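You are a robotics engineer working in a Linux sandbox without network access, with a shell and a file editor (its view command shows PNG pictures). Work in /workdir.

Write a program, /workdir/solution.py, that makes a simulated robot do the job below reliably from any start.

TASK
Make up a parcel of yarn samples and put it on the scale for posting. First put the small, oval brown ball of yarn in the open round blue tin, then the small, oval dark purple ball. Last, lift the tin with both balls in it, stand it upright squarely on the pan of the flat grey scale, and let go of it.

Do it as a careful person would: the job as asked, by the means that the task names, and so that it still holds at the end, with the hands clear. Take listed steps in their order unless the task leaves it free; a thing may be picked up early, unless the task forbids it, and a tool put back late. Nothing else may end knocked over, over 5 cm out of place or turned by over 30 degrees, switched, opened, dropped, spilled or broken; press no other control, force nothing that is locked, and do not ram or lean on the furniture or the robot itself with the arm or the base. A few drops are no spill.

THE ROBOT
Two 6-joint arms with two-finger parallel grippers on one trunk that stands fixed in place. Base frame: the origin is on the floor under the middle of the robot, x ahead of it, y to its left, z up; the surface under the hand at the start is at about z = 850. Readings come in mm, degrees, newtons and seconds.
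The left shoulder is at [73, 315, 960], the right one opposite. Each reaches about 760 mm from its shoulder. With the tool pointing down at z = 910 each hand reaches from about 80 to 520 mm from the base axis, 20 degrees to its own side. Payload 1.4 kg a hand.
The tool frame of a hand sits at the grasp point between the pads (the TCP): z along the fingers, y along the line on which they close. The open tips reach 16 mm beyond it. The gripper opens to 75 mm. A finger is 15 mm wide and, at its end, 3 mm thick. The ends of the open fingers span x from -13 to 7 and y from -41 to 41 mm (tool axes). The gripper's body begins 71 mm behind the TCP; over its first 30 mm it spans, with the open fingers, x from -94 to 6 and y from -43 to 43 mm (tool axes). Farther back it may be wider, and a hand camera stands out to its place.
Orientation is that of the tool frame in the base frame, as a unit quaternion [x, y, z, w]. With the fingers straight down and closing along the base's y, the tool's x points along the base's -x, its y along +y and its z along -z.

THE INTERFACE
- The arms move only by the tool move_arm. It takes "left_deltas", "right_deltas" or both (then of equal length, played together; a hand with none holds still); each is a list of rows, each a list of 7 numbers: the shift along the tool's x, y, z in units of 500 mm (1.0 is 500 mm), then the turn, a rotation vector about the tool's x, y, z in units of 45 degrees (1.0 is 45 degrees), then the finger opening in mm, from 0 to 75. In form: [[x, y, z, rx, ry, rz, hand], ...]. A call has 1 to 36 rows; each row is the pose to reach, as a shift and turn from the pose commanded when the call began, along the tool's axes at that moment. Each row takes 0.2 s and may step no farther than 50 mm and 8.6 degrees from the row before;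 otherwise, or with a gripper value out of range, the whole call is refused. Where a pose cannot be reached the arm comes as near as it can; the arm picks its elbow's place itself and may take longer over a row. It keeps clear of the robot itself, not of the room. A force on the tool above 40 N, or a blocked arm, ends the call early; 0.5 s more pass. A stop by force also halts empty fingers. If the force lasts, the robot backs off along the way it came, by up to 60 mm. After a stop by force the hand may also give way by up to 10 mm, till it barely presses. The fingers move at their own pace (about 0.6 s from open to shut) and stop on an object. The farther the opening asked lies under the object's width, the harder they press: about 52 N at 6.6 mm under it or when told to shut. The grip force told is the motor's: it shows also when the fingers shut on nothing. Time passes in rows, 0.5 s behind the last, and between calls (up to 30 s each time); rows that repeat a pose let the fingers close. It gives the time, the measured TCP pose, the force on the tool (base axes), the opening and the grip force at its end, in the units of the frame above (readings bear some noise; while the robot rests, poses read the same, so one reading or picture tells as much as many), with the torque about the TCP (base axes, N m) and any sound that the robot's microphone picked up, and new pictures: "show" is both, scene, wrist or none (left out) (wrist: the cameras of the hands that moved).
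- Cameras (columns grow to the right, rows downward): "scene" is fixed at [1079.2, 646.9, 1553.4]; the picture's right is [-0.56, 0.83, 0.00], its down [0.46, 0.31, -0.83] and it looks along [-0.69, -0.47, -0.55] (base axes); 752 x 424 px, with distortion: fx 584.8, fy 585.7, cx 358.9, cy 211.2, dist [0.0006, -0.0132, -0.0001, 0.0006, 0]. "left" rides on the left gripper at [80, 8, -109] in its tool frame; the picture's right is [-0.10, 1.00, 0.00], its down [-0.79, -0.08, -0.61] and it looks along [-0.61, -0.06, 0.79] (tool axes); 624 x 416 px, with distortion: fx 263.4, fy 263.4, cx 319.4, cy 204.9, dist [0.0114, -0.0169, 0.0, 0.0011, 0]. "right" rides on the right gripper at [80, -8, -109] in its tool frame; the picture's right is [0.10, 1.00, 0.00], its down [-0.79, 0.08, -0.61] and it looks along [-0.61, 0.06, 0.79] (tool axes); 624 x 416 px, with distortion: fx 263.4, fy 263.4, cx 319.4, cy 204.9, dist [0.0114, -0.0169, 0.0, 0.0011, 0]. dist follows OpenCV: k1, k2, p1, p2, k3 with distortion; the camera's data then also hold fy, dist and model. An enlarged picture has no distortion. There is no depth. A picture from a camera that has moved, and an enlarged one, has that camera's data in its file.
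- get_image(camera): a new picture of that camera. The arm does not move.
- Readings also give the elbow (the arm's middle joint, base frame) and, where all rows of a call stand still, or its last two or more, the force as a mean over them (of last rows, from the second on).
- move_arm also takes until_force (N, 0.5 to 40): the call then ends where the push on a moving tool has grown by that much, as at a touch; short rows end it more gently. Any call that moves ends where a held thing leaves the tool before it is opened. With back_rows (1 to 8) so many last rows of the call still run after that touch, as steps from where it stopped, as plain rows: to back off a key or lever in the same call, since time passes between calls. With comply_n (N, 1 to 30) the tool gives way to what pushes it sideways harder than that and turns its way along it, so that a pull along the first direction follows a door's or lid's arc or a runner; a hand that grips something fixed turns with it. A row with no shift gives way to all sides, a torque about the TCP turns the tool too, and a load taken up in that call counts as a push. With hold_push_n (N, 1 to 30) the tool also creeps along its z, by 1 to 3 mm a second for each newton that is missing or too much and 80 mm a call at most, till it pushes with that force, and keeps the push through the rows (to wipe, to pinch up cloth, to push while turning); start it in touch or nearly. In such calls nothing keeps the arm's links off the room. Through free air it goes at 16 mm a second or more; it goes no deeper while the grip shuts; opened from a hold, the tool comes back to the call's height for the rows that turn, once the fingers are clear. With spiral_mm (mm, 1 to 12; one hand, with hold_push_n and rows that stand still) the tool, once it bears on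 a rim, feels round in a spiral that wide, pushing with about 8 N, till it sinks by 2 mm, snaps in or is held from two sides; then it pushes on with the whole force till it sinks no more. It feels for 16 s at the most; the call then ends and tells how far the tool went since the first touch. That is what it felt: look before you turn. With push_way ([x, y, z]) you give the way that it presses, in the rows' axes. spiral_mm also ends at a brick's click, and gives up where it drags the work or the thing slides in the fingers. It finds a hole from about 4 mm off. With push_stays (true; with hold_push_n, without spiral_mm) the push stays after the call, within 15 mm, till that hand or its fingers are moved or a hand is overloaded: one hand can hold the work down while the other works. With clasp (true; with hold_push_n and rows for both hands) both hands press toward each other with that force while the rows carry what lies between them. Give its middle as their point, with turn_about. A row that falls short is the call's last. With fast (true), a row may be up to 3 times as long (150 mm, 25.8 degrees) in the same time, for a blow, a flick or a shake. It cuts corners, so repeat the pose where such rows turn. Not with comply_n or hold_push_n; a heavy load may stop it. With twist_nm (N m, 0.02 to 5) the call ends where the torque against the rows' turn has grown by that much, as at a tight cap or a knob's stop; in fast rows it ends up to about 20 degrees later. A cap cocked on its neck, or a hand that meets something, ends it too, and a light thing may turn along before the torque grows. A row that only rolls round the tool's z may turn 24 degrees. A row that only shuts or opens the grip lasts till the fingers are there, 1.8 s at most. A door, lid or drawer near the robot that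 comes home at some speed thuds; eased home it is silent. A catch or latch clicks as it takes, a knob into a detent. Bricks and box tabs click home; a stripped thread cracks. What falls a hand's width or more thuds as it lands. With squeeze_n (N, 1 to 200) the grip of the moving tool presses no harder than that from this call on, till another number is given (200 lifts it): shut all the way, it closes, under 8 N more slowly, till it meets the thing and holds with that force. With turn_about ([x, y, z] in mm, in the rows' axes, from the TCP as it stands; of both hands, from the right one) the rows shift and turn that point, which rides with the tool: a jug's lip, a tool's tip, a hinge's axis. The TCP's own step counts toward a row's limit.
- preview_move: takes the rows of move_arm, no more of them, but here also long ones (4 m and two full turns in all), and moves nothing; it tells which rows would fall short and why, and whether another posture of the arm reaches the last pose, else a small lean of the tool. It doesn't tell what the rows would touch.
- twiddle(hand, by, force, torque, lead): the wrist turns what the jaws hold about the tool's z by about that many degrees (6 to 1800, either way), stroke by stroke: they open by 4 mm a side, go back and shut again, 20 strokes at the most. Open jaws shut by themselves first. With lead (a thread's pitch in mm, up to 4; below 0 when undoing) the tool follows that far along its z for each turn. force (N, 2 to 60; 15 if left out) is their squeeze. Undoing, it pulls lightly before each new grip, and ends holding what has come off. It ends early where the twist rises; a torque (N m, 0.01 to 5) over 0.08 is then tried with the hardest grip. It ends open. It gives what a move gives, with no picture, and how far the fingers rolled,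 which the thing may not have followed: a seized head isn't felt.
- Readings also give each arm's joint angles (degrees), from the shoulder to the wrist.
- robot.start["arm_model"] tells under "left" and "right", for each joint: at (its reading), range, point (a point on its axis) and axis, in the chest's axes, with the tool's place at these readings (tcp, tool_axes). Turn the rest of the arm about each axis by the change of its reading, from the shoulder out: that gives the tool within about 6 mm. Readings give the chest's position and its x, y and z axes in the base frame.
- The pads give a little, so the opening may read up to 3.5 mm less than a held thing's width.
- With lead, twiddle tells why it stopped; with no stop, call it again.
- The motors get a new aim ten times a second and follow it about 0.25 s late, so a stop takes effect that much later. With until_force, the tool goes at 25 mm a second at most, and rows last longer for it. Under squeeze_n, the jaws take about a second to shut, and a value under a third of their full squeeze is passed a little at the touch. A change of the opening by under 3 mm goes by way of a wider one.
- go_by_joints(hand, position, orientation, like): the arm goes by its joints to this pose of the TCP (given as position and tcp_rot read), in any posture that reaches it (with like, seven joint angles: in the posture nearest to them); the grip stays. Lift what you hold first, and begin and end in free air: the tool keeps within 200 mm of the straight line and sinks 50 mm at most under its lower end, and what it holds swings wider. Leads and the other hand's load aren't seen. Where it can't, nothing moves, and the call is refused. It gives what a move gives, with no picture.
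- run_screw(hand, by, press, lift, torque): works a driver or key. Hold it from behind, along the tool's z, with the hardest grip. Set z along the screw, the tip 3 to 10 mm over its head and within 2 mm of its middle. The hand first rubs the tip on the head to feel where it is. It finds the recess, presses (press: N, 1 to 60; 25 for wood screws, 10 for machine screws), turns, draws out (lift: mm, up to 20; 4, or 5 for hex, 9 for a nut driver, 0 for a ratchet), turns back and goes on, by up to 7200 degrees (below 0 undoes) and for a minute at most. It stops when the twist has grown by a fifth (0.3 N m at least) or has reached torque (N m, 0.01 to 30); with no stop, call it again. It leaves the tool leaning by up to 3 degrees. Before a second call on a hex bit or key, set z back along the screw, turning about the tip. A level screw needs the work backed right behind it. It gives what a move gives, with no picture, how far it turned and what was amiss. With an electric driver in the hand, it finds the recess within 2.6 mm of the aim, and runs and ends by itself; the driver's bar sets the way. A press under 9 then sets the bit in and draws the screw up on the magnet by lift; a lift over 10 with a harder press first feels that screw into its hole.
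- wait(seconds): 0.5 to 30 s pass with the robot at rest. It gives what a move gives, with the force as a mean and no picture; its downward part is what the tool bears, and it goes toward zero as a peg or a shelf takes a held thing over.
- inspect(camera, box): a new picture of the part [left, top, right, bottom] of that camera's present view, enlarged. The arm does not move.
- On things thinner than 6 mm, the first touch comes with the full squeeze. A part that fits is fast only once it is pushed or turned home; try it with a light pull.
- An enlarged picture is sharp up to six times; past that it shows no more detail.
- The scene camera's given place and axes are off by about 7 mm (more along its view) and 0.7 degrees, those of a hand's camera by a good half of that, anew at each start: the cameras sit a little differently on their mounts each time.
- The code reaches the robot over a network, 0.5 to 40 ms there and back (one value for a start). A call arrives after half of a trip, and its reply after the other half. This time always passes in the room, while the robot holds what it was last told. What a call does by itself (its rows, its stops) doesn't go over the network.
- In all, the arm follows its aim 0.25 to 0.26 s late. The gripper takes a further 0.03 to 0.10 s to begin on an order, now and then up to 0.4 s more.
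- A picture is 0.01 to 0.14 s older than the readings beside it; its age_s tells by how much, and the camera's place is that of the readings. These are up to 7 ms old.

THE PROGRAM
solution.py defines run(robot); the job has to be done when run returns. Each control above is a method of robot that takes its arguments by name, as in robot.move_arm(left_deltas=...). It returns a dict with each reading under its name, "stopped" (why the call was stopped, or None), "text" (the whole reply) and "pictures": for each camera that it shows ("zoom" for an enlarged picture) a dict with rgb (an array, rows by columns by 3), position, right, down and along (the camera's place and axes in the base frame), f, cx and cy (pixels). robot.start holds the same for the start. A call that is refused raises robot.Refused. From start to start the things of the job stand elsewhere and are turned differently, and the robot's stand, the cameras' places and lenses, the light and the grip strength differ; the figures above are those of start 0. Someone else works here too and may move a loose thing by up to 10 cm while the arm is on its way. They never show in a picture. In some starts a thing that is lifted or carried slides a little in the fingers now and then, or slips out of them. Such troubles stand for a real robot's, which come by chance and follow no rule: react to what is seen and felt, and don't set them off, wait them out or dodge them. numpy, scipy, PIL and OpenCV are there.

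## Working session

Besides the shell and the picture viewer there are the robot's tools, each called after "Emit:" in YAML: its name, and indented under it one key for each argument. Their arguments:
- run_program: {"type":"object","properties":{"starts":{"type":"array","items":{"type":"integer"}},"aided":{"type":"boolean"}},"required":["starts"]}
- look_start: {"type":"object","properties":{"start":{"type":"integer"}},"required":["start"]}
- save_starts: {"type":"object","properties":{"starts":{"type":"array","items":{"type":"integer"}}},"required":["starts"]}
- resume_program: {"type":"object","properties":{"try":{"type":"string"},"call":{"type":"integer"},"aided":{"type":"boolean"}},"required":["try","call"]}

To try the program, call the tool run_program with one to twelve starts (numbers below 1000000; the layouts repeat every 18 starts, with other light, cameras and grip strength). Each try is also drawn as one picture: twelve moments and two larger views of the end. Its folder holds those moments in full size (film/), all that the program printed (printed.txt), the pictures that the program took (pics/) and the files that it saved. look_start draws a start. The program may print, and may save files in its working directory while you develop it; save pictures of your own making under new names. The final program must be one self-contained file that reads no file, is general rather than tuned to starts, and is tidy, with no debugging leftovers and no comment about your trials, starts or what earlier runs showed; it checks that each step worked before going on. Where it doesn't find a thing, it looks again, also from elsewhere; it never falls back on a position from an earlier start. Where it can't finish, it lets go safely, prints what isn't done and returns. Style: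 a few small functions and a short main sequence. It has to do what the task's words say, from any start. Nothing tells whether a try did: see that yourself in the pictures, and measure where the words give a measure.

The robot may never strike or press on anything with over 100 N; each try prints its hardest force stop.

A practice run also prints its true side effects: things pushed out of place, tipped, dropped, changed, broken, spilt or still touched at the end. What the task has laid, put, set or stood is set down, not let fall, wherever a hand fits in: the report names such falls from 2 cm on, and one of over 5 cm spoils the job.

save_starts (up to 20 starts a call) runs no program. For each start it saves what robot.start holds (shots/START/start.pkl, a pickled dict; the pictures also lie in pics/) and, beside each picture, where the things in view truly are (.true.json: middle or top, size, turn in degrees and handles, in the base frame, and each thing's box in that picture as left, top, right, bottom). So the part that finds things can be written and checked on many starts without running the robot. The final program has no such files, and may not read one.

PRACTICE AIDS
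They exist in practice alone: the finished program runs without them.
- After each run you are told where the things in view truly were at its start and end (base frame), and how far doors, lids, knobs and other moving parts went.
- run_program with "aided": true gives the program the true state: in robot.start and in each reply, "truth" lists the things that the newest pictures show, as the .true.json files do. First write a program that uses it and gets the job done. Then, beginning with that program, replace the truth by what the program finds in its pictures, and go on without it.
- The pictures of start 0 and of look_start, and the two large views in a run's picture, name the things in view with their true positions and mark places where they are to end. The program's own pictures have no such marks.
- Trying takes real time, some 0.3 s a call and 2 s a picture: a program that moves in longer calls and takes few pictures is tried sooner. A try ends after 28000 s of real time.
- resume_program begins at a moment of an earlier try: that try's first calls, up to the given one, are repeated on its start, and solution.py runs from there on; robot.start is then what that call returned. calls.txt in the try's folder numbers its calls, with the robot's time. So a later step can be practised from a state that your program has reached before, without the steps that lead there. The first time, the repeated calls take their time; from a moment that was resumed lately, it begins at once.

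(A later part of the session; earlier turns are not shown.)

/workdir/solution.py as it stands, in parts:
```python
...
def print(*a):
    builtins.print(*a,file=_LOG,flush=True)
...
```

View /workdir/dev/a.png

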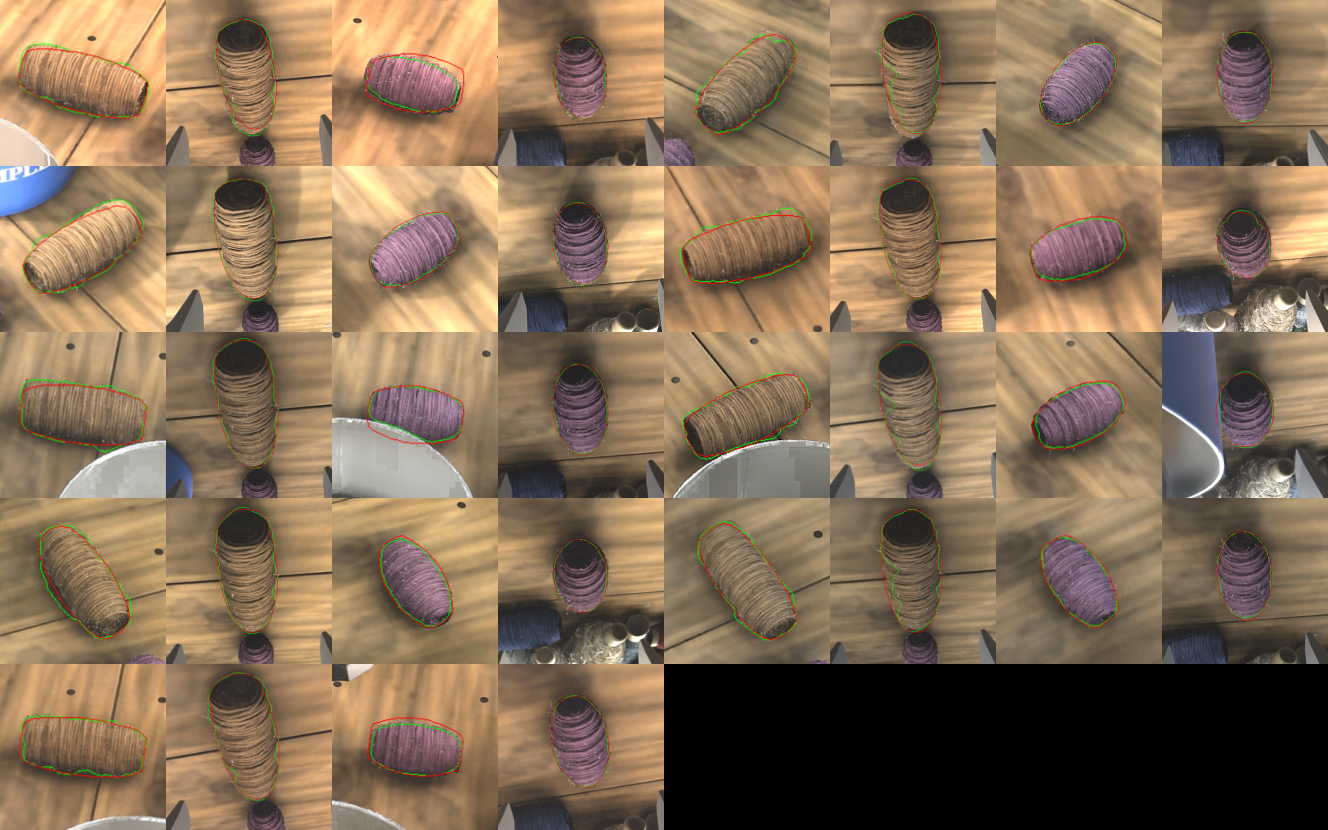

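```bash
cd /workdir && ls && ls dev && cat dev/see.py
```

```text
dev
pics
runs
shots
solution.py
start0
a.png
aided1.py
b.png
kin.py
lib0.py
list.py
m0.png
m1.png
m2.png
mont.py
see.py
show.py
stats.py
stats2.py
t_ball.py
t_blue.py
t_dark.py
t_tin0.py
tex.py
tile.py
import cv2
import numpy as np
from scipy import ndimage
from scipy.optimize import least_squares
from scipy.spatial.transform import Rotation

TABLE_Z = 850.0
UP = np.array([0.0, 0.0, 1.0])
TIN_RADIUS, TIN_HEIGHT = 83.0, 90.0
SCALE_HALF, SCALE_CORNER, SCALE_HEIGHT, PAN_SHIFT = (110.0, 85.0), 18.0, 18.0, 18.0
BALL_RADIUS = 20.0
BALL_LENGTH = {"brown": 90.0, "purple": 67.0}

def unit(degrees):
    a = np.radians(degrees)
    return np.stack([np.cos(a), np.sin(a), 0 * a], -1)

def bearing(v):
    return np.degrees(np.arctan2(v[1], v[0]))

def at_height(p, z):
    return np.array([p[0], p[1], z])

def project(view, points):
    rel = points - view["position"]
    depth = np.maximum(rel @ view["along"], 1.0)
    return np.stack([view["f"] * (rel @ view["right"]) / depth + view["cx"],
                     view["f"] * (rel @ view["down"]) / depth + view["cy"]], -1)

def on_plane(view, points, z):
    rel = points - view["position"]
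    return view["position"] + rel * (z - view["position"][2]) / rel[..., 2:]

def top_view(view, centre, half, per_mm):
    steps = np.arange(-half, half, 1 / per_mm)
    grid = centre + np.stack(np.meshgrid(steps, steps, [0.0]), -1)[:, :, 0]
    uv = project(view, grid).astype(np.float32)
    height, width = view["rgb"].shape[:2]
    seen = ((uv > 0) & (uv < (width - 1, height - 1))).all(-1)
    return cv2.remap(view["rgb"], uv, None, cv2.INTER_LINEAR, borderMode=cv2.BORDER_REPLICATE), grid, seen

def tints(rgb, blur):
    r, g, b = np.log(cv2.GaussianBlur(rgb.astype(np.float32), (0, 0), blur) + 1).transpose(2, 0, 1)
    return r - g, b - g

def morph(mask, op, size):
    disc = cv2.getStructuringElement(cv2.MORPH_ELLIPSE, (int(size) | 1,) * 2)
    return cv2.morphologyEx(mask.astype(np.uint8), op, disc) > 0

def blobs(mask):
    labels, count = ndimage.label(mask)
    order = np.argsort(-np.bincount(labels.ravel(), minlength=count + 1)[1:])
    return [labels == i + 1 for i in order[:6]]

def px_per_mm(view, point):
    return view["f"] / ((point - view["position"]) @ view["along"])

def fit_outline(view, mask, outline, guesses, slack):
    edge = ndimage.distance_transform_edt(~mask) - ndimage.distance_transform_edt(mask)
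    edge = (edge - 0.5 * np.sign(edge))

    def gaps(q):
        return ndimage.map_coordinates(edge, outline(q).T[::-1], order=1, cval=1e3) / px_per_mm(view, q[:3])

    q = guess = min(guesses, key=lambda g: np.minimum(np.abs(gaps(g)), 15).sum())
    for reach in (8, 3, 1.5):
        used = np.abs(gaps(q)) < 25

        def misfit(q):
            gap = gaps(q)[used]
            return np.r_[gap / np.hypot(1, gap / reach), min(reach, 3) * (q - guess) / slack]
        q = least_squares(misfit, q, bounds=(guess - 3 * slack, guess + 3 * slack), max_nfev=25).x
    return q, np.mean(np.abs(gaps(q)) < 2.5)

def around(point, span, step):
    steps = np.arange(-span, span + 1, step)
    return [point + (dx, dy, 0) for dx in steps for dy in steps]

def tin_outline(view, q):
    turn = Rotation.from_rotvec([q[3], q[4], 0], degrees=True).as_matrix()
    eye = (view["position"] - q[:3]) @ turn
    spread = np.degrees(np.arccos(min(0.9, TIN_RADIUS / np.hypot(*eye[:2]))))
    foot = TIN_RADIUS * unit(bearing(eye) + np.linspace(-spread, spread, 30))
    sides = foot[[0, -1], None] + np.linspace(5, TIN_HEIGHT - 5, 12)[:, None] * UP
    return project(view, np.vstack([foot, foot + TIN_HEIGHT * UP, *sides]) @ turn.T + q[:3])

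def see_tin(view, near, span, loose):
    red, blue = tints(view["rgb"], 0.8)
    mask = ndimage.binary_fill_holes(morph(blue - red > 0.16, cv2.MORPH_CLOSE, 5))
    guesses = [np.r_[p, 0, 0] for p in around(near, span, 12)]
    slack = np.array([20, 20, 8, 4, 4] if loose else [20, 20, 0.1, 0.5, 0.5])
    return fit_outline(view, mask, lambda q: tin_outline(view, q), guesses, slack)

def scale_outline(view, q):
    a, b = SCALE_HALF
    run = np.linspace(-1, 1, 16)[:, None]
    edges = [s * ((a - SCALE_CORNER) * run * (1, 0, 0) + (0, b, 0)) for s in (1, -1)]
    edges += [s * ((b - SCALE_CORNER) * run * (0, 1, 0) + (a, 0, 0)) for s in (1, -1)]
    return project(view, Rotation.from_euler("XYZ", q[3:], degrees=True).apply(np.vstack(edges)) + q[:3])

def pale_mask(view):
    red, blue = tints(view["rgb"], 0.8)
    light = view["rgb"].mean(-1)
    wood = blue - red < -0.3
    return ndimage.binary_fill_holes(morph(~wood & (blue - red < 0.16) & (light > np.median(light[wood])), cv2.MORPH_OPEN, 5))

def see_scale(view, near, span, loose):
    guesses = [np.r_[p, 0, 0, yaw] for p in around(near, span, 20) for yaw in range(-90, 90, 15)]
    slack = np.array([20, 20, 8, 4, 4, 15] if loose else [20, 20, 0.1, 0.3, 0.3, 15])
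    return fit_outline(view, pale_mask(view), lambda q: scale_outline(view, q), guesses, slack)

def yarn_mask(view, colour):
    rgb = view["rgb"]
    light = rgb.astype(np.float32).mean(-1)
    strands = np.abs(cv2.GaussianBlur(np.log(light + 15), (0, 0), 0.7) - cv2.GaussianBlur(np.log(light + 15), (0, 0), 1.6))
    texture = cv2.medianBlur(np.clip(4000 * strands, 0, 255).astype(np.uint8), 13)
    black, usual = np.percentile(light, [0.2, 50])
    dark = cv2.GaussianBlur(light, (0, 0), 2) < black + 0.17 * (usual - black)
    red, blue = tints(rgb, 2)
    if colour == "brown":
        return (texture > max(TH, 3 * np.median(texture))) & (blue < -0.05) & (red > 0.05) & (red < 0.42) | dark & (blue < 0.01)
    return (blue > -0.01) & ((red > 0.07) & (red - blue < 0.33) | dark)
TH=70
def ball_outline(view, colour, q):
    along, turn = np.meshgrid(np.linspace(-1, 1, 9), np.radians(np.arange(0, 360, 15)))
    radius = RAD[colour] * (1 - TAPER[colour] * along ** 2)
    local = np.stack([along * BALL_LENGTH[colour] / 2, radius * np.cos(turn), radius * np.sin(turn)], -1)
    surface = local.reshape(-1, 3) @ np.array([unit(q[3]), unit(q[3] + 90), UP]) + q[:3]
    middle, ways = project(view, q[:3]), unit(np.arange(0, 360, 7.5))[:, :2]
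    extent = ((project(view, surface) - middle) @ ways.T).max(0)
    return middle + ways * (extent / np.maximum(ways @ ways.T, 1e-3)).min(1)[:, None]
RAD={'brown':21.,'purple':21.}; TAPER={'brown':0.3,'purple':0.4}
def ray_hit(view, u, v, z):
    ray = view["along"] + ((u - view["cx"]) * view["right"] + (v - view["cy"]) * view["down"]) / view["f"]
    return view["position"] + ray * (z - view["position"][2]) / ray[2]

def see_ball(view, colour, near, loose, dbg=None):
    size = px_per_mm(view, near)
    mask = morph(ndimage.binary_fill_holes(morph(yarn_mask(view, colour), cv2.MORPH_CLOSE, 4 * size)), cv2.MORPH_OPEN, 18 * size)
    slack = np.array([20, 20, 6 if loose else 0.1, 20])
    found = []
    for blob in blobs(mask):
        v, u = ndimage.center_of_mass(blob)
        middle = ray_hit(view, u, v, TABLE_Z + BALL_RADIUS)
        if np.linalg.norm(middle - near) < 200:
            guesses = [np.r_[p, yaw] for p in around(middle, 10, 10) for yaw in range(-90, 90, 15)]
            found.append(fit_outline(view, blob, lambda q: ball_outline(view, colour, q), guesses, slack))
    if dbg is not None: dbg.update(mask=mask)
    return sorted(found, key=lambda f: -f[1])
```

```bash
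cd /workdir && cat dev/lib0.py dev/aided1.py dev/kin.py dev/show.py dev/tile.py dev/list.py
```

```text
import numpy as np, cv2, pickle, time
from scipy.spatial.transform import Rotation as Rot
def attitude(yaw, tilt, roll=0):
    return (Rot.from_euler('z',yaw,degrees=True)*Rot.from_euler('y',180-tilt,degrees=True)*Rot.from_euler('z',roll,degrees=True))
def project(cam, P):
    P=np.atleast_2d(P)-cam['position']
    z=P@cam['along']; x=P@cam['right']/z; y=P@cam['down']/z
    k1,k2,p1,p2,k3=cam.get('dist',np.zeros(5))
    r2=x*x+y*y; g=1+k1*r2+k2*r2**2+k3*r2**3
    return np.c_[cam['f']*(x*g+2*p1*x*y+p2*(r2+2*x*x))+cam['cx'], cam.get('fy',cam['f'])*(y*g+p1*(r2+2*y*y)+2*p2*x*y)+cam['cy']]
class Bot:
    def __init__(s, robot):
        s.r=robot; s.last=robot.start; s.grip={'left':75,'right':75}; s.log=[]
    def pose(s,h): return np.array(s.last[h+'_position']), Rot.from_quat(s.last[h+'_tcp_rot'])
    def move(s,h,p,R,grip=None,step=30,hold=1,**kw):
        p0,R0=s.pose(h)
        if grip is not None: s.grip[h]=grip
        d=R0.inv().apply(np.array(p)-p0); w=(R0.inv()*R).as_rotvec(degrees=True)
        n=int(max(1,np.ceil(np.linalg.norm(d)/step),np.ceil(np.linalg.norm(w)/6)))
        rows=[[*(d*k/n/500),*(w*k/n/45),s.grip[h]] for k in list(range(1,n+1))+[n]*hold]
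        s.last=s.r.move_arm(**{h+'_deltas':rows},**kw)
        p1,R1=s.pose(h)
        print(h,'->',np.round(p),'err',np.round(p1-p,1),np.round((R1*R.inv()).as_rotvec(degrees=True),1),'F',s.last[h+'_wrist_force'],'w',s.last[h+'_gripper_width'],s.last['stopped'])
        return s.last
    def snap(s,cam,tag,box=None):
        r=s.r.get_image(camera=cam) if box is None else s.r.inspect(camera=cam,box=[int(b) for b in box])
        s.log.append((tag,r,{k:v for k,v in s.last.items() if k!='pictures'}))
        return r
    def zoom(s,tag,P,half):
        c=s.r.start['pictures']['scene']; u,v=project(c,P)[0]; h=half*c['f']/((np.array(P)-c['position'])@c['along'])
        H,W=c['rgb'].shape[:2]
        return s.snap('scene',tag,[max(0,u-h),max(0,v-h),min(W,u+h),min(H,v+h)])
    def save(s): pickle.dump(s.log,open('log.pkl','wb'))
    def truth(s,name):
        t=s.r.start['truth']
        t=t['things'] if isinstance(t,dict) else t
        for x in t:
            if x['name']==name: return np.array(x.get('centre',x.get('top')))
BASE={'left':np.array([60,300,0.]),'right':np.array([60,-300,0.])}
UP=np.array([0,0,1.])
def att(yaw,tilt,lean=0):
    return Rot.from_euler('ZXY',[yaw,lean,180-tilt],degrees=True)
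def heading(h,p):
    d=np.array(p)-BASE[h]; return np.degrees(np.arctan2(d[1],d[0]))
def unit(a): return np.array([np.cos(np.radians(a)),np.sin(np.radians(a)),0])
class B2(Bot):
    known={}
    def rows(s,h,poses):
        p0,R0=s.pose(h)
        return [[*(R0.inv().apply(p-p0)/500),*((R0.inv()*R).as_rotvec(degrees=True)/45),s.grip[h]] for p,R in poses]
    def reach(s,h,poses):
        t=s.r.preview_move(**{h+'_deltas':s.rows(h,poses)})['text']
        return 'short' not in t
    def go(s,h,p,R,grip=None,step=25,settle=0,**kw):
        p=np.array(p,float)
        if grip is not None: s.grip[h]=grip
        for i in range(1+settle):
            p0,R0=s.pose(h); w=(R0.inv()*R).as_rotvec()
            if i and np.linalg.norm(p-p0)<2.5: break
            n=int(min(35,max(1,np.ceil(np.linalg.norm(p-p0)/step*1.5),np.ceil(np.degrees(np.linalg.norm(w))/5))))
            k=(1-np.cos(np.pi*np.r_[1:n+1,n]/n))/2
            s.last=s.r.move_arm(**{h+'_deltas':s.rows(h,[(p0+(p-p0)*a,R0*Rot.from_rotvec(w*a)) for a in k])},**kw)
            p1,R1=s.pose(h)
            print(f"{s.last['t']:.1f}",h,'->',np.round(p),'err',np.round(p1-p,1),np.round((R1*R.inv()).as_rotvec(degrees=True),1),'F',s.last[h+'_wrist_force'],'w',s.last[h+'_gripper_width'],s.last[h+'_gripper_force'],s.last['stopped'] or '', [l for l in s.last['text'].split('\n') if 'reach' in l or 'sound' in l or 'heard' in l] or '')
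            if s.last['stopped']: return False
        return True
    def hand(s,h,g):
        s.grip[h]=g
        s.last=s.r.move_arm(**{h+'_deltas':[[0]*6+[g]]*2})
        print('grip',s.last[h+'_gripper_width'],s.last[h+'_gripper_force'],s.last['stopped'],s.last[h+'_position'])
    def snap(s,cam,tag,box=None):
        r=super().snap(cam,tag,box)
        for x in r.get('truth',[]):
            c=np.array(x.get('centre',x.get('top'))); o=s.known.get(x['name'])
            if x['name'] in ('walnut yarn ball','damson yarn ball','sample tin','yarn scale') and o is not None and np.abs(c-o[0]).max()>2: print('   TRUTH',tag,x['name'],o[0],'->',c,x.get('yaw'),x.get('tilt'))
            s.known[x['name']]=(c,x.get('yaw'),x.get('tilt'))
        return r
def pick(b,name):
    for attempt in range(4):
        b.snap('scene','find '+name)
        c,yaw,_=b.known[name]
        b.zoom('zoom '+name,c,140)
        yaw=(yaw+90-heading('left',c)+90)%180-90+heading('left',c)
        g=np.r_[c[:2],874]
        for tilt in range(25,51,5):
            R=att(yaw,tilt); z=R.apply(UP)
            if b.reach('left',[(g-70*z,R),(g+12*unit(heading('left',c)),R)]): break
        print(name,c,yaw,tilt)
        p,_=b.pose('left')
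        b.go('left',g-70*z+UP*10,R,75)
        b.snap('left','pre '+name); b.snap('left','prez '+name,[170,20,470,220])
        if np.linalg.norm(b.known[name][0]-c)>5: continue
        b.go('left',g,R,step=15,settle=1)
        b.snap('left','at '+name)
        b.hand('left',0)
        b.go('left',g-50*z+UP*10,R)
        b.snap('left','held '+name)
        if b.last['left_gripper_width']>20: return tilt
        b.hand('left',75)
def put(b,name,side,ptilt):
    for attempt in range(3):
        b.snap('scene','tin')
        c=b.known['sample tin'][0]; hd=heading('left',c); u=unit(hd); v=unit(hd+90)
        p,R=b.pose('left')
        if p[2]<980:
            q=p-unit(heading('left',p))*max(0,np.linalg.norm((p-BASE['left'])[:2])-500)
            if not b.go('left',np.r_[q[:2],990],att(heading('left',q),30)): return False
        if not b.go('left',np.r_[(c-90*u)[:2],995],att(hd,25)): return False
        b.snap('left','tinlook')
        if np.linalg.norm(b.known['sample tin'][0]-c)<5: break
    off,lean=(30,15) if side>0 else (-18,-8)
    low=np.r_[(c+off*v+5*u)[:2],882]; top=np.r_[(c+off*v*.6-15*u)[:2],985]
    for tilt in range(20,51,5):
        R=att(hd,tilt,lean)
        if b.reach('left',[(top+10*u,R),(low+10*u,R)]): break
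    print('put tilt',tilt)
    if not b.go('left',top,R,settle=1): return False
    b.snap('left','over tin')
    if np.linalg.norm(b.known['sample tin'][0]-c)>5: return put(b,name,side,ptilt)
    if not b.go('left',low,R,step=15,settle=1): return False
    b.snap('left','in tin'); b.zoom('in tin',c+UP*40,130)
    b.hand('left',52)
    b.go('left',top+UP*5,R,step=15)
    b.snap('left','out of tin')
    b.go('left',np.r_[(c-90*u)[:2],1000],att(hd,25),75)
    b.snap('left','after'); b.zoom('after',c,130)
    return True
def park(b,h):
    p,R=b.pose(h)
    if p[2]<950: b.go(h,p+UP*60,R)
    s=1 if h=='left' else -1
    b.go(h,BASE[h]+unit(20*s)*250+UP*1000,att(20*s,10),75)
def tin(b):
    for attempt in range(4):
        b.snap('scene','tin2')
        c=b.known['sample tin'][0]; hd=heading('right',c)+15
        g=np.r_[(c+unit(hd-90)*81)[:2],918]
        for tilt in range(25,51,5):
            R=att(hd,tilt); z=R.apply(UP)
            if b.reach('right',[(g-70*z,R),(g+12*unit(hd)+UP*45,R)]): break
        print('tin tilt',tilt)
        b.go('right',np.r_[(g-80*unit(hd))[:2],990],att(hd,25),60)
        b.snap('right','tin pre0')
        b.go('right',g-55*z,R,settle=1)
        b.snap('right','tin pre')
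        if np.linalg.norm(b.known['sample tin'][0]-c)>5: continue
        b.go('right',g,R,step=15,settle=1)
        b.hand('right',0)
        b.snap('right','tin gripped'); b.zoom('tin gripped',c+UP*30,130)
        if not b.go('right',g+UP*45,R,step=12,settle=1): b.hand('right',60); b.go('right',g-70*z,R); continue
        b.snap('right','tin lifted'); b.zoom('tin lifted',c+UP*60,130)
        pan=b.known['yarn scale pan'][0]; hd2=heading('right',pan)+15
        R2=att(hd2,tilt); g2=np.r_[(pan+unit(hd2-90)*81)[:2],918+45]
        print('reach',b.reach('right',[(g2,R2)]))
        if not b.go('right',g2,R2,step=18,settle=1): b.hand('right',60); b.go('right',b.pose('right')[0]-70*z,R); continue
        b.snap('right','tin over'); b.zoom('tin over',pan+UP*40,170)
        d=b.known['yarn scale pan'][0]-b.known['sample tin'][0]; print('off',d,b.known['sample tin'])
        g2=b.pose('right')[0]+d+UP*(45-4)
        b.go('right',g2,R2,step=8)
        b.zoom('tin down',pan+UP*40,170)
        b.hand('right',40)
        b.go('right',g2-70*R2.apply(UP),R2,step=15)
        park(b,'right')
        b.zoom('end',pan+UP*40,170)
        return
def run(robot):
    b=B2(robot)
    try:
        park(b,'left'); park(b,'right')
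        b.snap('scene','parked')
        b.zoom('scale',b.known['yarn scale'][0],170)
        for name,side in (('walnut yarn ball',1),('damson yarn ball',-1)):
            for k in range(3):
                t=pick(b,name)
                if put(b,name,side,t): break
                b.hand('left',75); park(b,'left')
        park(b,'left')
        tin(b)
    finally:
        b.save()
import numpy as np, pickle
from scipy.spatial.transform import Rotation as Rot
from scipy.optimize import least_squares
def fk(m,q):
    p=np.array(m['tcp']); R=np.array(m['tool_axes']).T
    for i in reversed(range(7)):
        T=Rot.from_rotvec(np.array(m['axis'][i])*np.radians(q[i]-m['at'][i])).as_matrix()
        p=T@(p-m['point'][i])+m['point'][i]; R=T@R
    return p+[0,0,960],Rot.from_matrix(R)
def ik(m,p,R,q0=None):
    idx=[0,1,3,4,5,6]
    q0=np.array(m['at'] if q0 is None else q0,float)
    def res(x):
        q=np.zeros(7); q[idx]=x; a,B=fk(m,q)
        return np.r_[a-p,(B*R.inv()).as_rotvec()*200]
    rg=np.array(m['range'])[idx]; rg[2,0]=14
    s=least_squares(res,np.clip(q0[idx],rg[:,0]+1,rg[:,1]-1),bounds=(rg[:,0],rg[:,1]))
    q=np.zeros(7); q[idx]=s.x
    return q,np.linalg.norm(s.fun)
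import sys, pickle, cv2, numpy as np, re
# usage: show.py out cols scale tagregex run...
out,cols,sc,pat=sys.argv[1],int(sys.argv[2]),float(sys.argv[3]),sys.argv[4]
ims=[]
for run in sys.argv[5:]:
    for i,(tag,r,last) in enumerate(pickle.load(open(run+'/log.pkl','rb'))):
        for k,p in r['pictures'].items():
            if re.search(pat,k+':'+tag):
                im=cv2.resize(np.ascontiguousarray(p['rgb'][:,:,::-1]),None,fx=sc,fy=sc,interpolation=cv2.INTER_AREA)
                cv2.putText(im,f"{run.split('/')[-1]} {i} {tag}",(5,15),0,0.45,(0,255,255),1); ims.append(im)
while len(ims)%cols: ims.append(np.zeros_like(ims[0]))
H=max(i.shape[0] for i in ims); W=max(i.shape[1] for i in ims)
ims=[cv2.copyMakeBorder(i,0,H-i.shape[0],0,W-i.shape[1],0) for i in ims]
cv2.imwrite(out,np.vstack([np.hstack(ims[i:i+cols]) for i in range(0,len(ims),cols)]))
import sys, cv2, numpy as np
out=sys.argv[1]; cols=int(sys.argv[2]); sc=float(sys.argv[3])
ims=[]
for f in sys.argv[4:]:
    im=cv2.imread(f); im=cv2.resize(im,None,fx=sc,fy=sc,interpolation=cv2.INTER_AREA)
    cv2.putText(im,'/'.join(f.split('/')[-3::2]),(5,15),0,0.5,(0,255,255),1); ims.append(im)
while len(ims)%cols: ims.append(np.zeros_like(ims[0]))
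H=max(i.shape[0] for i in ims); W=max(i.shape[1] for i in ims)
ims=[cv2.copyMakeBorder(i,0,H-i.shape[0],0,W-i.shape[1],0) for i in ims]
cv2.imwrite(out,np.vstack([np.hstack(ims[i:i+cols]) for i in range(0,len(ims),cols)]))
import pickle, json, sys
for s in map(int,sys.argv[1:]):
    d=pickle.load(open(f'shots/{s}/start.pkl','rb'))
    t=json.load(open(f'shots/{s}/pics/000_scene.true.json'))['things']
    print('==',s,'L',d['left_position'],'R',d['right_position'],'chest',d['chest position'],'cam',d['pictures']['scene']['position'],d['pictures']['scene']['f'])
    o=[]
    for x in t:
        if any(k in x['name'] for k in ('ball','tin','scale')) and 'tare' not in x['name']:
            print('   ',x['name'],[int(v) for v in x.get('centre',x.get('top'))],[int(v) for v in x.get('size')],x.get('yaw'))
        else: o.append(x['name'][:12]+str([int(v) for v in x['centre'][:2]]).replace(' ',''))
    if len(sys.argv)<5: print('     ',' '.join(o))
```

```bash
cd /workdir && cat dev/t_ball.py dev/t_tin0.py; python dev/list.py $(seq 0 17); python - <<'E'
import pickle
d=pickle.load(open('shots/0/start.pkl','rb'))
print(d.keys()); print(d['text'][:1500]); print(d['arm_model'])
print({k:{a:b for a,b in v.items() if a!='rgb'} for k,v in d['pictures'].items()})
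E
```

```text
import sys,pickle,glob,re; sys.path.insert(0,'dev')
from see import *
from t_tin0 import undist
ims=[]
for run in sorted(glob.glob('runs/00[34]*')):
    done=set(); line=run[9:].ljust(8)
    for tag,r,last in pickle.load(open(run+'/log.pkl','rb')):
        k,p=list(r['pictures'].items())[0]
        if re.search(sys.argv[1],k+':'+tag) and tag not in done:
            done.add(tag)
            col='brown' if 'waln' in tag else 'purple'
            T=[x for x in r['truth'] if x['name'] in tag]
            if not T: continue
            c=np.array(T[0]['centre']); p=undist(p); d={}
            f=see_ball(p,col,c,'prez' in tag,d)
            line+=' |'+tag[:6]+str([(round(float(a),2),(q-[*c,0]).round(0).astype(int).tolist()) for q,a in f[:1]]+[round(float(a),2) for q,a in f[1:]]).replace(' ','')
            im=p['rgb'][:,:,::-1].copy(); im=cv2.convertScaleAbs(im,alpha=1.6)
            cv2.drawContours(im,cv2.findContours(d['mask'].astype(np.uint8),0,1)[0],-1,(0,255,0),1)
            if f: cv2.polylines(im,[ball_outline(p,col,f[0][0]).round().astype(np.int32)],True,(0,0,255),1)
            u,v=project(p,f[0][0][:3] if f else c); h=px_per_mm(p,c)*62
            ims.append(cv2.resize(cv2.getRectSubPix(im,(int(2*h),int(2*h)),(u,v)),(166,166),interpolation=cv2.INTER_AREA))
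    print(line)
cols=8
while len(ims)%cols: ims.append(np.zeros_like(ims[0]))
cv2.imwrite('dev/a.png',np.vstack([np.hstack(ims[i:i+cols]) for i in range(0,len(ims),cols)]))
import sys,pickle,glob,re; sys.path.insert(0,'dev')
from see import *
np.set_printoptions(suppress=True,linewidth=200,precision=1)
def undist(p):
    if 'dist' not in p: return p
    K=np.array([[p['f'],0,p['cx']],[0,p['fy'],p['cy']],[0,0,1]]); K2=K.copy(); K2[1,1]=p['f']
    return {**p,'rgb':cv2.undistort(p['rgb'],K,p['dist'],None,K2)}
if __name__=='__main__':
  for run in sorted(glob.glob('runs/00[34]*')):
    for tag,r,last in pickle.load(open(run+'/log.pkl','rb')):
        k,p=list(r['pictures'].items())[0]
        if re.search(sys.argv[1],k+':'+tag):
            T=[x for x in r['truth'] if x['name']=='sample tin']
            if not T or T[0]['tilt']>8: continue
            c=np.array(T[0]['centre']); p=undist(p); m=blue_mask(p)
            free=len(sys.argv)>2
            q,s=fit_outline(p,m,lambda q:tin_outline(p,q),[*c,0,0]+[82]*free,np.array([100,100,1,1,1,20] if free else [100,100,10,4,4]))
            print(run[9:],k,tag,q[:3]-c,q[3:],round(s,2))
== 0 L [270.2, 582.1, 887.6] R [396.7, -297.3, 884.4] chest [-0.1, 0.1, 960.0] cam [1079.2  646.9 1553.4] 584.8
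    walnut yarn ball [485, 300, 869] [40, 40, 90] -90.0
    sample tin [516, 82, 895] [166, 166, 90] 136.0
    damson yarn ball [603, 300, 869] [40, 40, 67] -90.0
    yarn scale pan [558, -150, 868] [146, 140] -90.0
    yarn scale [540, -150, 859] [170, 220, 18] -90.0
== 1 L [399.4, 300.6, 885.7] R [397.6, -297.3, 884.2] chest [0.1, 0.1, 960.0] cam [ 891.6  539.4 1556.3] 584.8
    walnut yarn ball [485, 100, 869] [40, 40, 90] -90.0
    sample tin [468, -48, 895] [166, 166, 90] 159.0
    damson yarn ball [603, 100, 869] [40, 40, 67] -90.0
    yarn scale pan [558, -350, 868] [146, 140] -90.0
    yarn scale [540, -350, 859] [170, 220, 18] -90.0
    navy yarn ball [706, 26, 873] [48, 48, 90] -173.0
== 2 L [399.1, 302.9, 885.2] R [398.1, -300.6, 884.5] chest [0.0, 0.3, 960.0] cam [ 752.7 -644.6 1558.8] 463.6
    walnut yarn ball [485, 200, 869] [40, 40, 90] -90.0
    sample tin [468, -29, 895] [166, 166, 90] 96.0
    damson yarn ball [603, 200, 869] [40, 40, 67] -90.0
    yarn scale pan [558, -250, 868] [146, 140] -90.0
    yarn scale [540, -250, 859] [170, 220, 18] -90.0
    navy yarn ball [706, 126, 873] [48, 48, 90] -173.0
== 3 L [396.4, 299.2, 885.5] R [393.7, -299.6, 884.4] chest [0.1, 0.1, 960.0] cam [1157.7 -191.4 1620.4] 469.1
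    walnut yarn ball [585, 200, 869] [40, 40, 90] -90.0
    sample tin [509, 58, 895] [166, 166, 90] 0.0
    damson yarn ball [703, 200, 869] [40, 40, 67] -90.0
    yarn scale pan [658, -250, 868] [146, 140] -90.0
    yarn scale [640, -250, 859] [170, 220, 18] -90.0
    navy yarn ball [806, 126, 873] [48, 48, 90] -173.0
== 4 L [398.7, 299.9, 886.7] R [397.3, -297.9, 885.6] chest [0.0, -0.0, 959.9] cam [ 703.1 -552.  1682.2] 456.8
    walnut yarn ball [485, 200, 869] [40, 40, 90] -90.0
    sample tin [510, 37, 895] [166, 166, 90] 159.0
    damson yarn ball [603, 200, 869] [40, 40, 67] -90.0
    yarn scale pan [558, -250, 868] [146, 140] -90.0
    yarn scale [540, -250, 859] [170, 220, 18] -90.0
    navy yarn ball [706, 126, 873] [48, 48, 90] -173.0
== 5 L [402.2, 300.6, 887.8] R [398.1, -299.1, 884.6] chest [0.1, 0.1, 960.0] cam [ 810.4 -440.2 1713.5] 443.5
    walnut yarn ball [485, 200, 869] [40, 40, 90] -90.0
    sample tin [543, 42, 895] [166, 166, 90] 54.0
    damson yarn ball [603, 200, 869] [40, 40, 67] -90.0
    yarn scale pan [558, -250, 868] [146, 140] -90.0
    yarn scale [540, -250, 859] [170, 220, 18] -90.0
    navy yarn ball [706, 126, 873] [48, 48, 90] -173.0
== 6 L [399.7, 297.6, 887.1] R [397.8, -300.3, 885.4] chest [0.2, -0.1, 960.1] cam [ 937.8 -383.  1651.5] 447.9
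    walnut yarn ball [535, 250, 869] [40, 40, 90] -90.0
    sample tin [476, 29, 895] [166, 166, 90] 160.0
    damson yarn ball [653, 250, 869] [40, 40, 67] -90.0
    yarn scale pan [608, -200, 868] [146, 140] -90.0
    yarn scale [590, -200, 859] [170, 220, 18] -90.0
    navy yarn ball [756, 176, 873] [48, 48, 90] -173.0
== 7 L [394.3, 300.3, 889.1] R [307.5, -300.3, 884.0] chest [-0.1, -0.0, 960.0] cam [1019.9 -315.  2053.7] 584.8
    walnut yarn ball [435, 200, 869] [40, 40, 90] -90.0
    sample tin [480, -15, 895] [166, 166, 90] -93.0
    damson yarn ball [553, 200, 869] [40, 40, 67] -90.0
    yarn scale pan [508, -250, 868] [146, 140] -90.0
    yarn scale [490, -250, 859] [170, 220, 18] -90.0
    navy yarn ball [656, 126, 873] [48, 48, 90] -173.0
== 8 L [393.5, 302.7, 889.4] R [397.7, -299.9, 884.6] chest [-0.1, 0.1, 960.2] cam [1088.    62.2 1575. ] 533.9
    walnut yarn ball [485, 250, 869] [40, 40, 90] -90.0
    sample tin [442, 31, 895] [166, 166, 90] 130.0
    damson yarn ball [603, 250, 869] [40, 40, 67] -90.0
    yarn scale pan [558, -200, 868] [146, 140] -90.0
    yarn scale [540, -200, 859] [170, 220, 18] -90.0
    navy yarn ball [706, 176, 873] [48, 48, 90] -173.0
== 9 L [397.6, 300.3, 885.6] R [305.6, -301.0, 884.6] chest [0.0, -0.1, 960.0] cam [ 519.8 -665.9 1666. ] 465.0
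    walnut yarn ball [435, 150, 869] [40, 40, 90] -90.0
    sample tin [500, -64, 895] [166, 166, 90] -80.0
    damson yarn ball [553, 150, 869] [40, 40, 67] -90.0
    yarn scale pan [508, -300, 868] [146, 140] -90.0
    yarn scale [490, -300, 859] [170, 220, 18] -90.0
    navy yarn ball [656, 76, 873] [48, 48, 90] -173.0
== 10 L [397.2, 299.3, 885.9] R [397.3, -300.6, 884.3] chest [0.1, -0.1, 960.1] cam [ 917.5  961.  1691.9] 584.8
    walnut yarn ball [585, 200, 869] [40, 40, 90] -90.0
    sample tin [499, -3, 895] [166, 166, 90] 95.0
    damson yarn ball [703, 200, 869] [40, 40, 67] -90.0
    yarn scale pan [658, -250, 868] [146, 140] -90.0
    yarn scale [640, -250, 859] [170, 220, 18] -90.0
    navy yarn ball [806, 126, 873] [48, 48, 90] -173.0
== 11 L [302.9, 302.4, 886.0] R [303.2, -299.8, 884.5] chest [-0.0, 0.2, 959.9] cam [ 695.7 -507.9 1651. ] 457.2
    walnut yarn ball [435, 250, 869] [40, 40, 90] -90.0
    sample tin [470, 34, 895] [166, 166, 90] -88.0
    damson yarn ball [553, 250, 869] [40, 40, 67] -90.0
    yarn scale pan [508, -200, 868] [146, 140] -90.0
    yarn scale [490, -200, 859] [170, 220, 18] -90.0
    navy yarn ball [656, 176, 873] [48, 48, 90] -173.0
== 12 L [396.4, 300.2, 885.0] R [396.3, -299.7, 884.6] chest [0.0, -0.0, 959.8] cam [ 819.9  381.3 1732.2] 500.4
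    walnut yarn ball [485, 200, 869] [40, 40, 90] -90.0
    sample tin [414, -40, 895] [166, 166, 90] 161.0
    damson yarn ball [603, 200, 869] [40, 40, 67] -90.0
    yarn scale pan [558, -250, 868] [146, 140] -90.0
    yarn scale [540, -250, 859] [170, 220, 18] -90.0
    navy yarn ball [706, 126, 873] [48, 48, 90] -173.0
== 13 L [398.5, 301.3, 886.0] R [399.1, -299.5, 884.7] chest [-0.2, -0.1, 960.2] cam [ 981.1 -360.1 1635.7] 460.7
    walnut yarn ball [485, 200, 869] [40, 40, 90] -90.0
    sample tin [502, 34, 895] [166, 166, 90] -16.0
    damson yarn ball [603, 200, 869] [40, 40, 67] -90.0
    yarn scale pan [558, -250, 868] [146, 140] -90.0
    yarn scale [540, -250, 859] [170, 220, 18] -90.0
    navy yarn ball [706, 126, 873] [48, 48, 90] -173.0
== 14 L [306.0, 300.0, 885.1] R [306.1, -297.6, 884.8] chest [-0.0, 0.1, 960.0] cam [ 923.   387.3 1573.7] 503.3
    walnut yarn ball [435, 250, 869] [40, 40, 90] -90.0
    sample tin [416, 98, 895] [166, 166, 90] -119.0
    damson yarn ball [553, 250, 869] [40, 40, 67] -90.0
    yarn scale pan [508, -200, 868] [146, 140] -90.0
    yarn scale [490, -200, 859] [170, 220, 18] -90.0
    navy yarn ball [656, 176, 873] [48, 48, 90] -173.0
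== 15 L [305.8, 300.6, 884.5] R [306.6, -302.0, 884.4] chest [-0.1, 0.0, 959.9] cam [ 490.  -479.  1736.9] 459.5
    walnut yarn ball [435, 250, 869] [40, 40, 90] -90.0
    sample tin [516, 96, 895] [166, 166, 90] 3.0
    damson yarn ball [553, 250, 869] [40, 40, 67] -90.0
    yarn scale pan [508, -200, 868] [146, 140] -90.0
    yarn scale [490, -200, 859] [170, 220, 18] -90.0
    navy yarn ball [656, 176, 873] [48, 48, 90] -173.0
== 16 L [396.8, 300.6, 885.2] R [396.1, -296.8, 884.0] chest [0.1, -0.1, 960.0] cam [1065.1  -63.7 1738.1] 506.5
    walnut yarn ball [585, 200, 869] [40, 40, 90] -90.0
    sample tin [506, -31, 895] [166, 166, 90] -59.0
    damson yarn ball [703, 200, 869] [40, 40, 67] -90.0
    yarn scale pan [658, -250, 868] [146, 140] -90.0
    yarn scale [640, -250, 859] [170, 220, 18] -90.0
    navy yarn ball [806, 126, 873] [48, 48, 90] -173.0
== 17 L [399.1, 300.1, 885.8] R [398.4, -297.9, 884.4] chest [-0.1, -0.2, 960.0] cam [ 217.5 -526.1 1714.8] 476.4
    walnut yarn ball [585, 200, 869] [40, 40, 90] -90.0
    sample tin [524, 34, 895] [166, 166, 90] 7.0
    damson yarn ball [703, 200, 869] [40, 40, 67] -90.0
    yarn scale pan [658, -250, 868] [146, 140] -90.0
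    yarn scale [640, -250, 859] [170, 220, 18] -90.0
    navy yarn ball [806, 126, 873] [48, 48, 90] -173.0
dict_keys(['stopped', 'text', 't', 'left_position', 'left_tcp_rot', 'left_wrist_force', 'left_moment', 'left_gripper_width', 'left_gripper_force', 'left_joint angles', 'left_elbow', 'right_position', 'right_tcp_rot', 'right_wrist_force', 'right_moment', 'right_gripper_width', 'right_gripper_force', 'right_joint angles', 'right_elbow', 'chest position', 'chest axes', 'pictures', 'arm_model'])
t: 0.0
left_position: [270.2, 582.1, 887.6]
left_tcp_rot: [-0.002, 1.0, 0.005, 0.001]
left_wrist_force: [0.7, -0.6, 1.0]
left_moment: [0.02, 0.02, 0.0]
left_gripper_width: 75.0
left_gripper_force: 0.1
left_joint angles: [-47.8, 25.8, 0.0, 94.0, 59.7, 90.4, -47.6]
left_elbow: [152.1, 399.1, 1200.4]
right_position: [396.7, -297.3, 884.4]
right_tcp_rot: [-0.005, 1.0, 0.004, -0.001]
right_wrist_force: [0.3, 0.0, 0.7]
right_moment: [0.0, 0.01, 0.01]
right_gripper_width: 75.4
right_gripper_force: 0.0
right_joint angles: [0.3, 26.8, 0.0, 93.3, 60.0, 89.5, -0.3]
right_elbow: [197.8, -300.4, 1195.4]
chest position: [-0.1, 0.1, 960.0]
chest axes: [[1.0, 0.0, 0.0], [0.0, 1.0, 0.0], [0.0, 0.0, 1.0]]
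{'left': {'at': [-47.84, 25.79, 0.0, 93.98, 59.68, 90.37, -47.63], 'range': [[-148.0, 173.0], [-88.0, 118.0], [0.0, 0.0], [2.0, 175.0], [-88.0, 88.0], [2.0, 178.0], [-118.0, 118.0]], 'point': [[60.0, 300.0, -40.9], [73.4, 314.8, 0.0], [73.4, 314.8, 0.0], [150.5, 400.0, 237.7], [313.3, 579.7, 168.1], [340.3, 609.5, 94.5], [313.8, 580.6, 58.8]], 'axis': [[0.0, 0.0, -1.0], [-0.7413, 0.6712, 0.0], [0.0, 0.0, 0.0], [-0.7413, 0.6712, 0.0], [-0.7413, 0.6712, 0.0], [0.6712, 0.7412, 0.0095], [-0.0016, -0.0113, 0.9999]], 'slides': [False, False, False, False, False, False, False], 'tcp': [270.0, 581.9, -72.2], 'tool_axes': [[-1.0, -0.0037, -0.0017], [-0.0037, 0.9999, 0.0113], [0.0016, 0.0113, -0.9999]]}, 'right': {'at': [0.26, 26.83, 0.0, 93.31, 59.97, 89.53, -0.33], 'range': [[-148.0, 173.0], [-88.0, 118.0], [0.0, 0.0], [2.0, 175.0], [-88.0, 88.0], [2.0, 178.0], [-118.0, 118.0]], 'point': [[60.0, -300.0, -40.9], [80.0, -299.9, 0.0], [80.0, -299.9, 0.0], [199.2, -299.3, 235.6], [441.2, -298.2, 164.4], [480.5, -298.1, 90.4], [440.9, -298.0, 55.2]], 'axis': [[0.0, 0.0, 1.0], [-0.0045, 1.0, 0.0], [0.0, 0.0, 0.0], [-0.0045, 1.0, 0.0], [-0.0045, 1.0, 0.0], [-1.0, -0.0045, 0.002], [-0.002, 0.0082, -1.0]], 'slides': [False, False, False, False, False, False, False], 'tcp': [396.7, -297.4, -75.8], 'tool_axes': [[-0.9999, -0.0103, 0.0019], [-0.0103, 0.9999, 0.0082], [-0.002, 0.0082, -1.0]]}}
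{'scene': {'position': array([1079.2,  646.9, 1553.4]), 'right': array([-0.5641,  0.8257,  0.    ]), 'down': array([ 0.4558,  0.3114, -0.8338]), 'along': array([-0.6885, -0.4704, -0.552 ]), 'f': 584.8, 'cx': 358.9, 'cy': 211.2, 'fy': 585.7, 'dist': array([ 0.0006, -0.0132, -0.0001,  0.0006,  0.    ]), 'model': 'radial', 'age_s': 0.119}, 'right': {'position': array([ 317.1, -307.2,  994.4]), 'right': array([-0.1096,  0.9939,  0.0095]), 'down': array([0.7864, 0.0808, 0.6124]), 'along': array([ 0.6079,  0.0745, -0.7905]), 'f': 263.4, 'cx': 319.4, 'cy': 204.9, 'fy': 263.4, 'dist': array([ 0.0114, -0.0169,  0.    ,  0.0011,  0.    ]), 'model': 'radial', 'age_s': 0.102}, 'left': {'position': array([189.7, 588.1, 996.8]), 'right': array([0.0921, 0.9956, 0.0128]), 'down': array([ 0.7857, -0.0806,  0.6134]), 'along': array([ 0.6118, -0.0464, -0.7897]), 'f': 263.4, 'cx': 319.4, 'cy': 204.9, 'fy': 263.4, 'dist': array([ 0.0114, -0.0169,  0.    ,  0.0011,  0.    ]), 'model': 'radial', 'age_s': 0.093}}
```

View /workdir/start0/pics/000_scene.png

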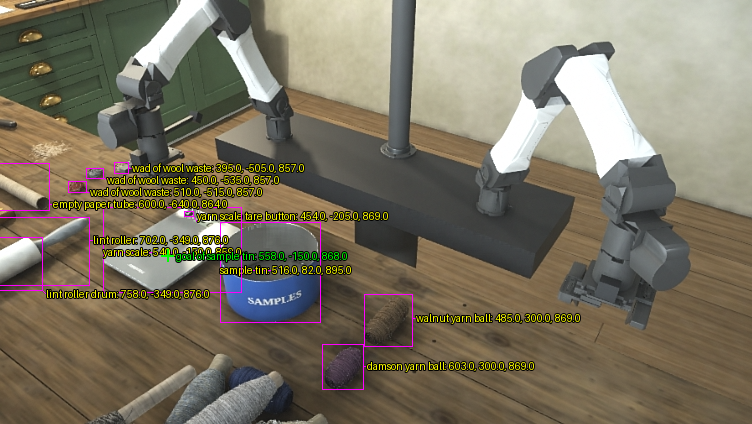

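```bash
cd /workdir && python dev/show.py dev/a.png 4 0.55 'left:(tinlook|over tin|out of tin|after)|right:(tin pre0|tin gripped|tin lifted|tin over)' runs/004_start1 runs/004_start15
```

```text
(no output)
```

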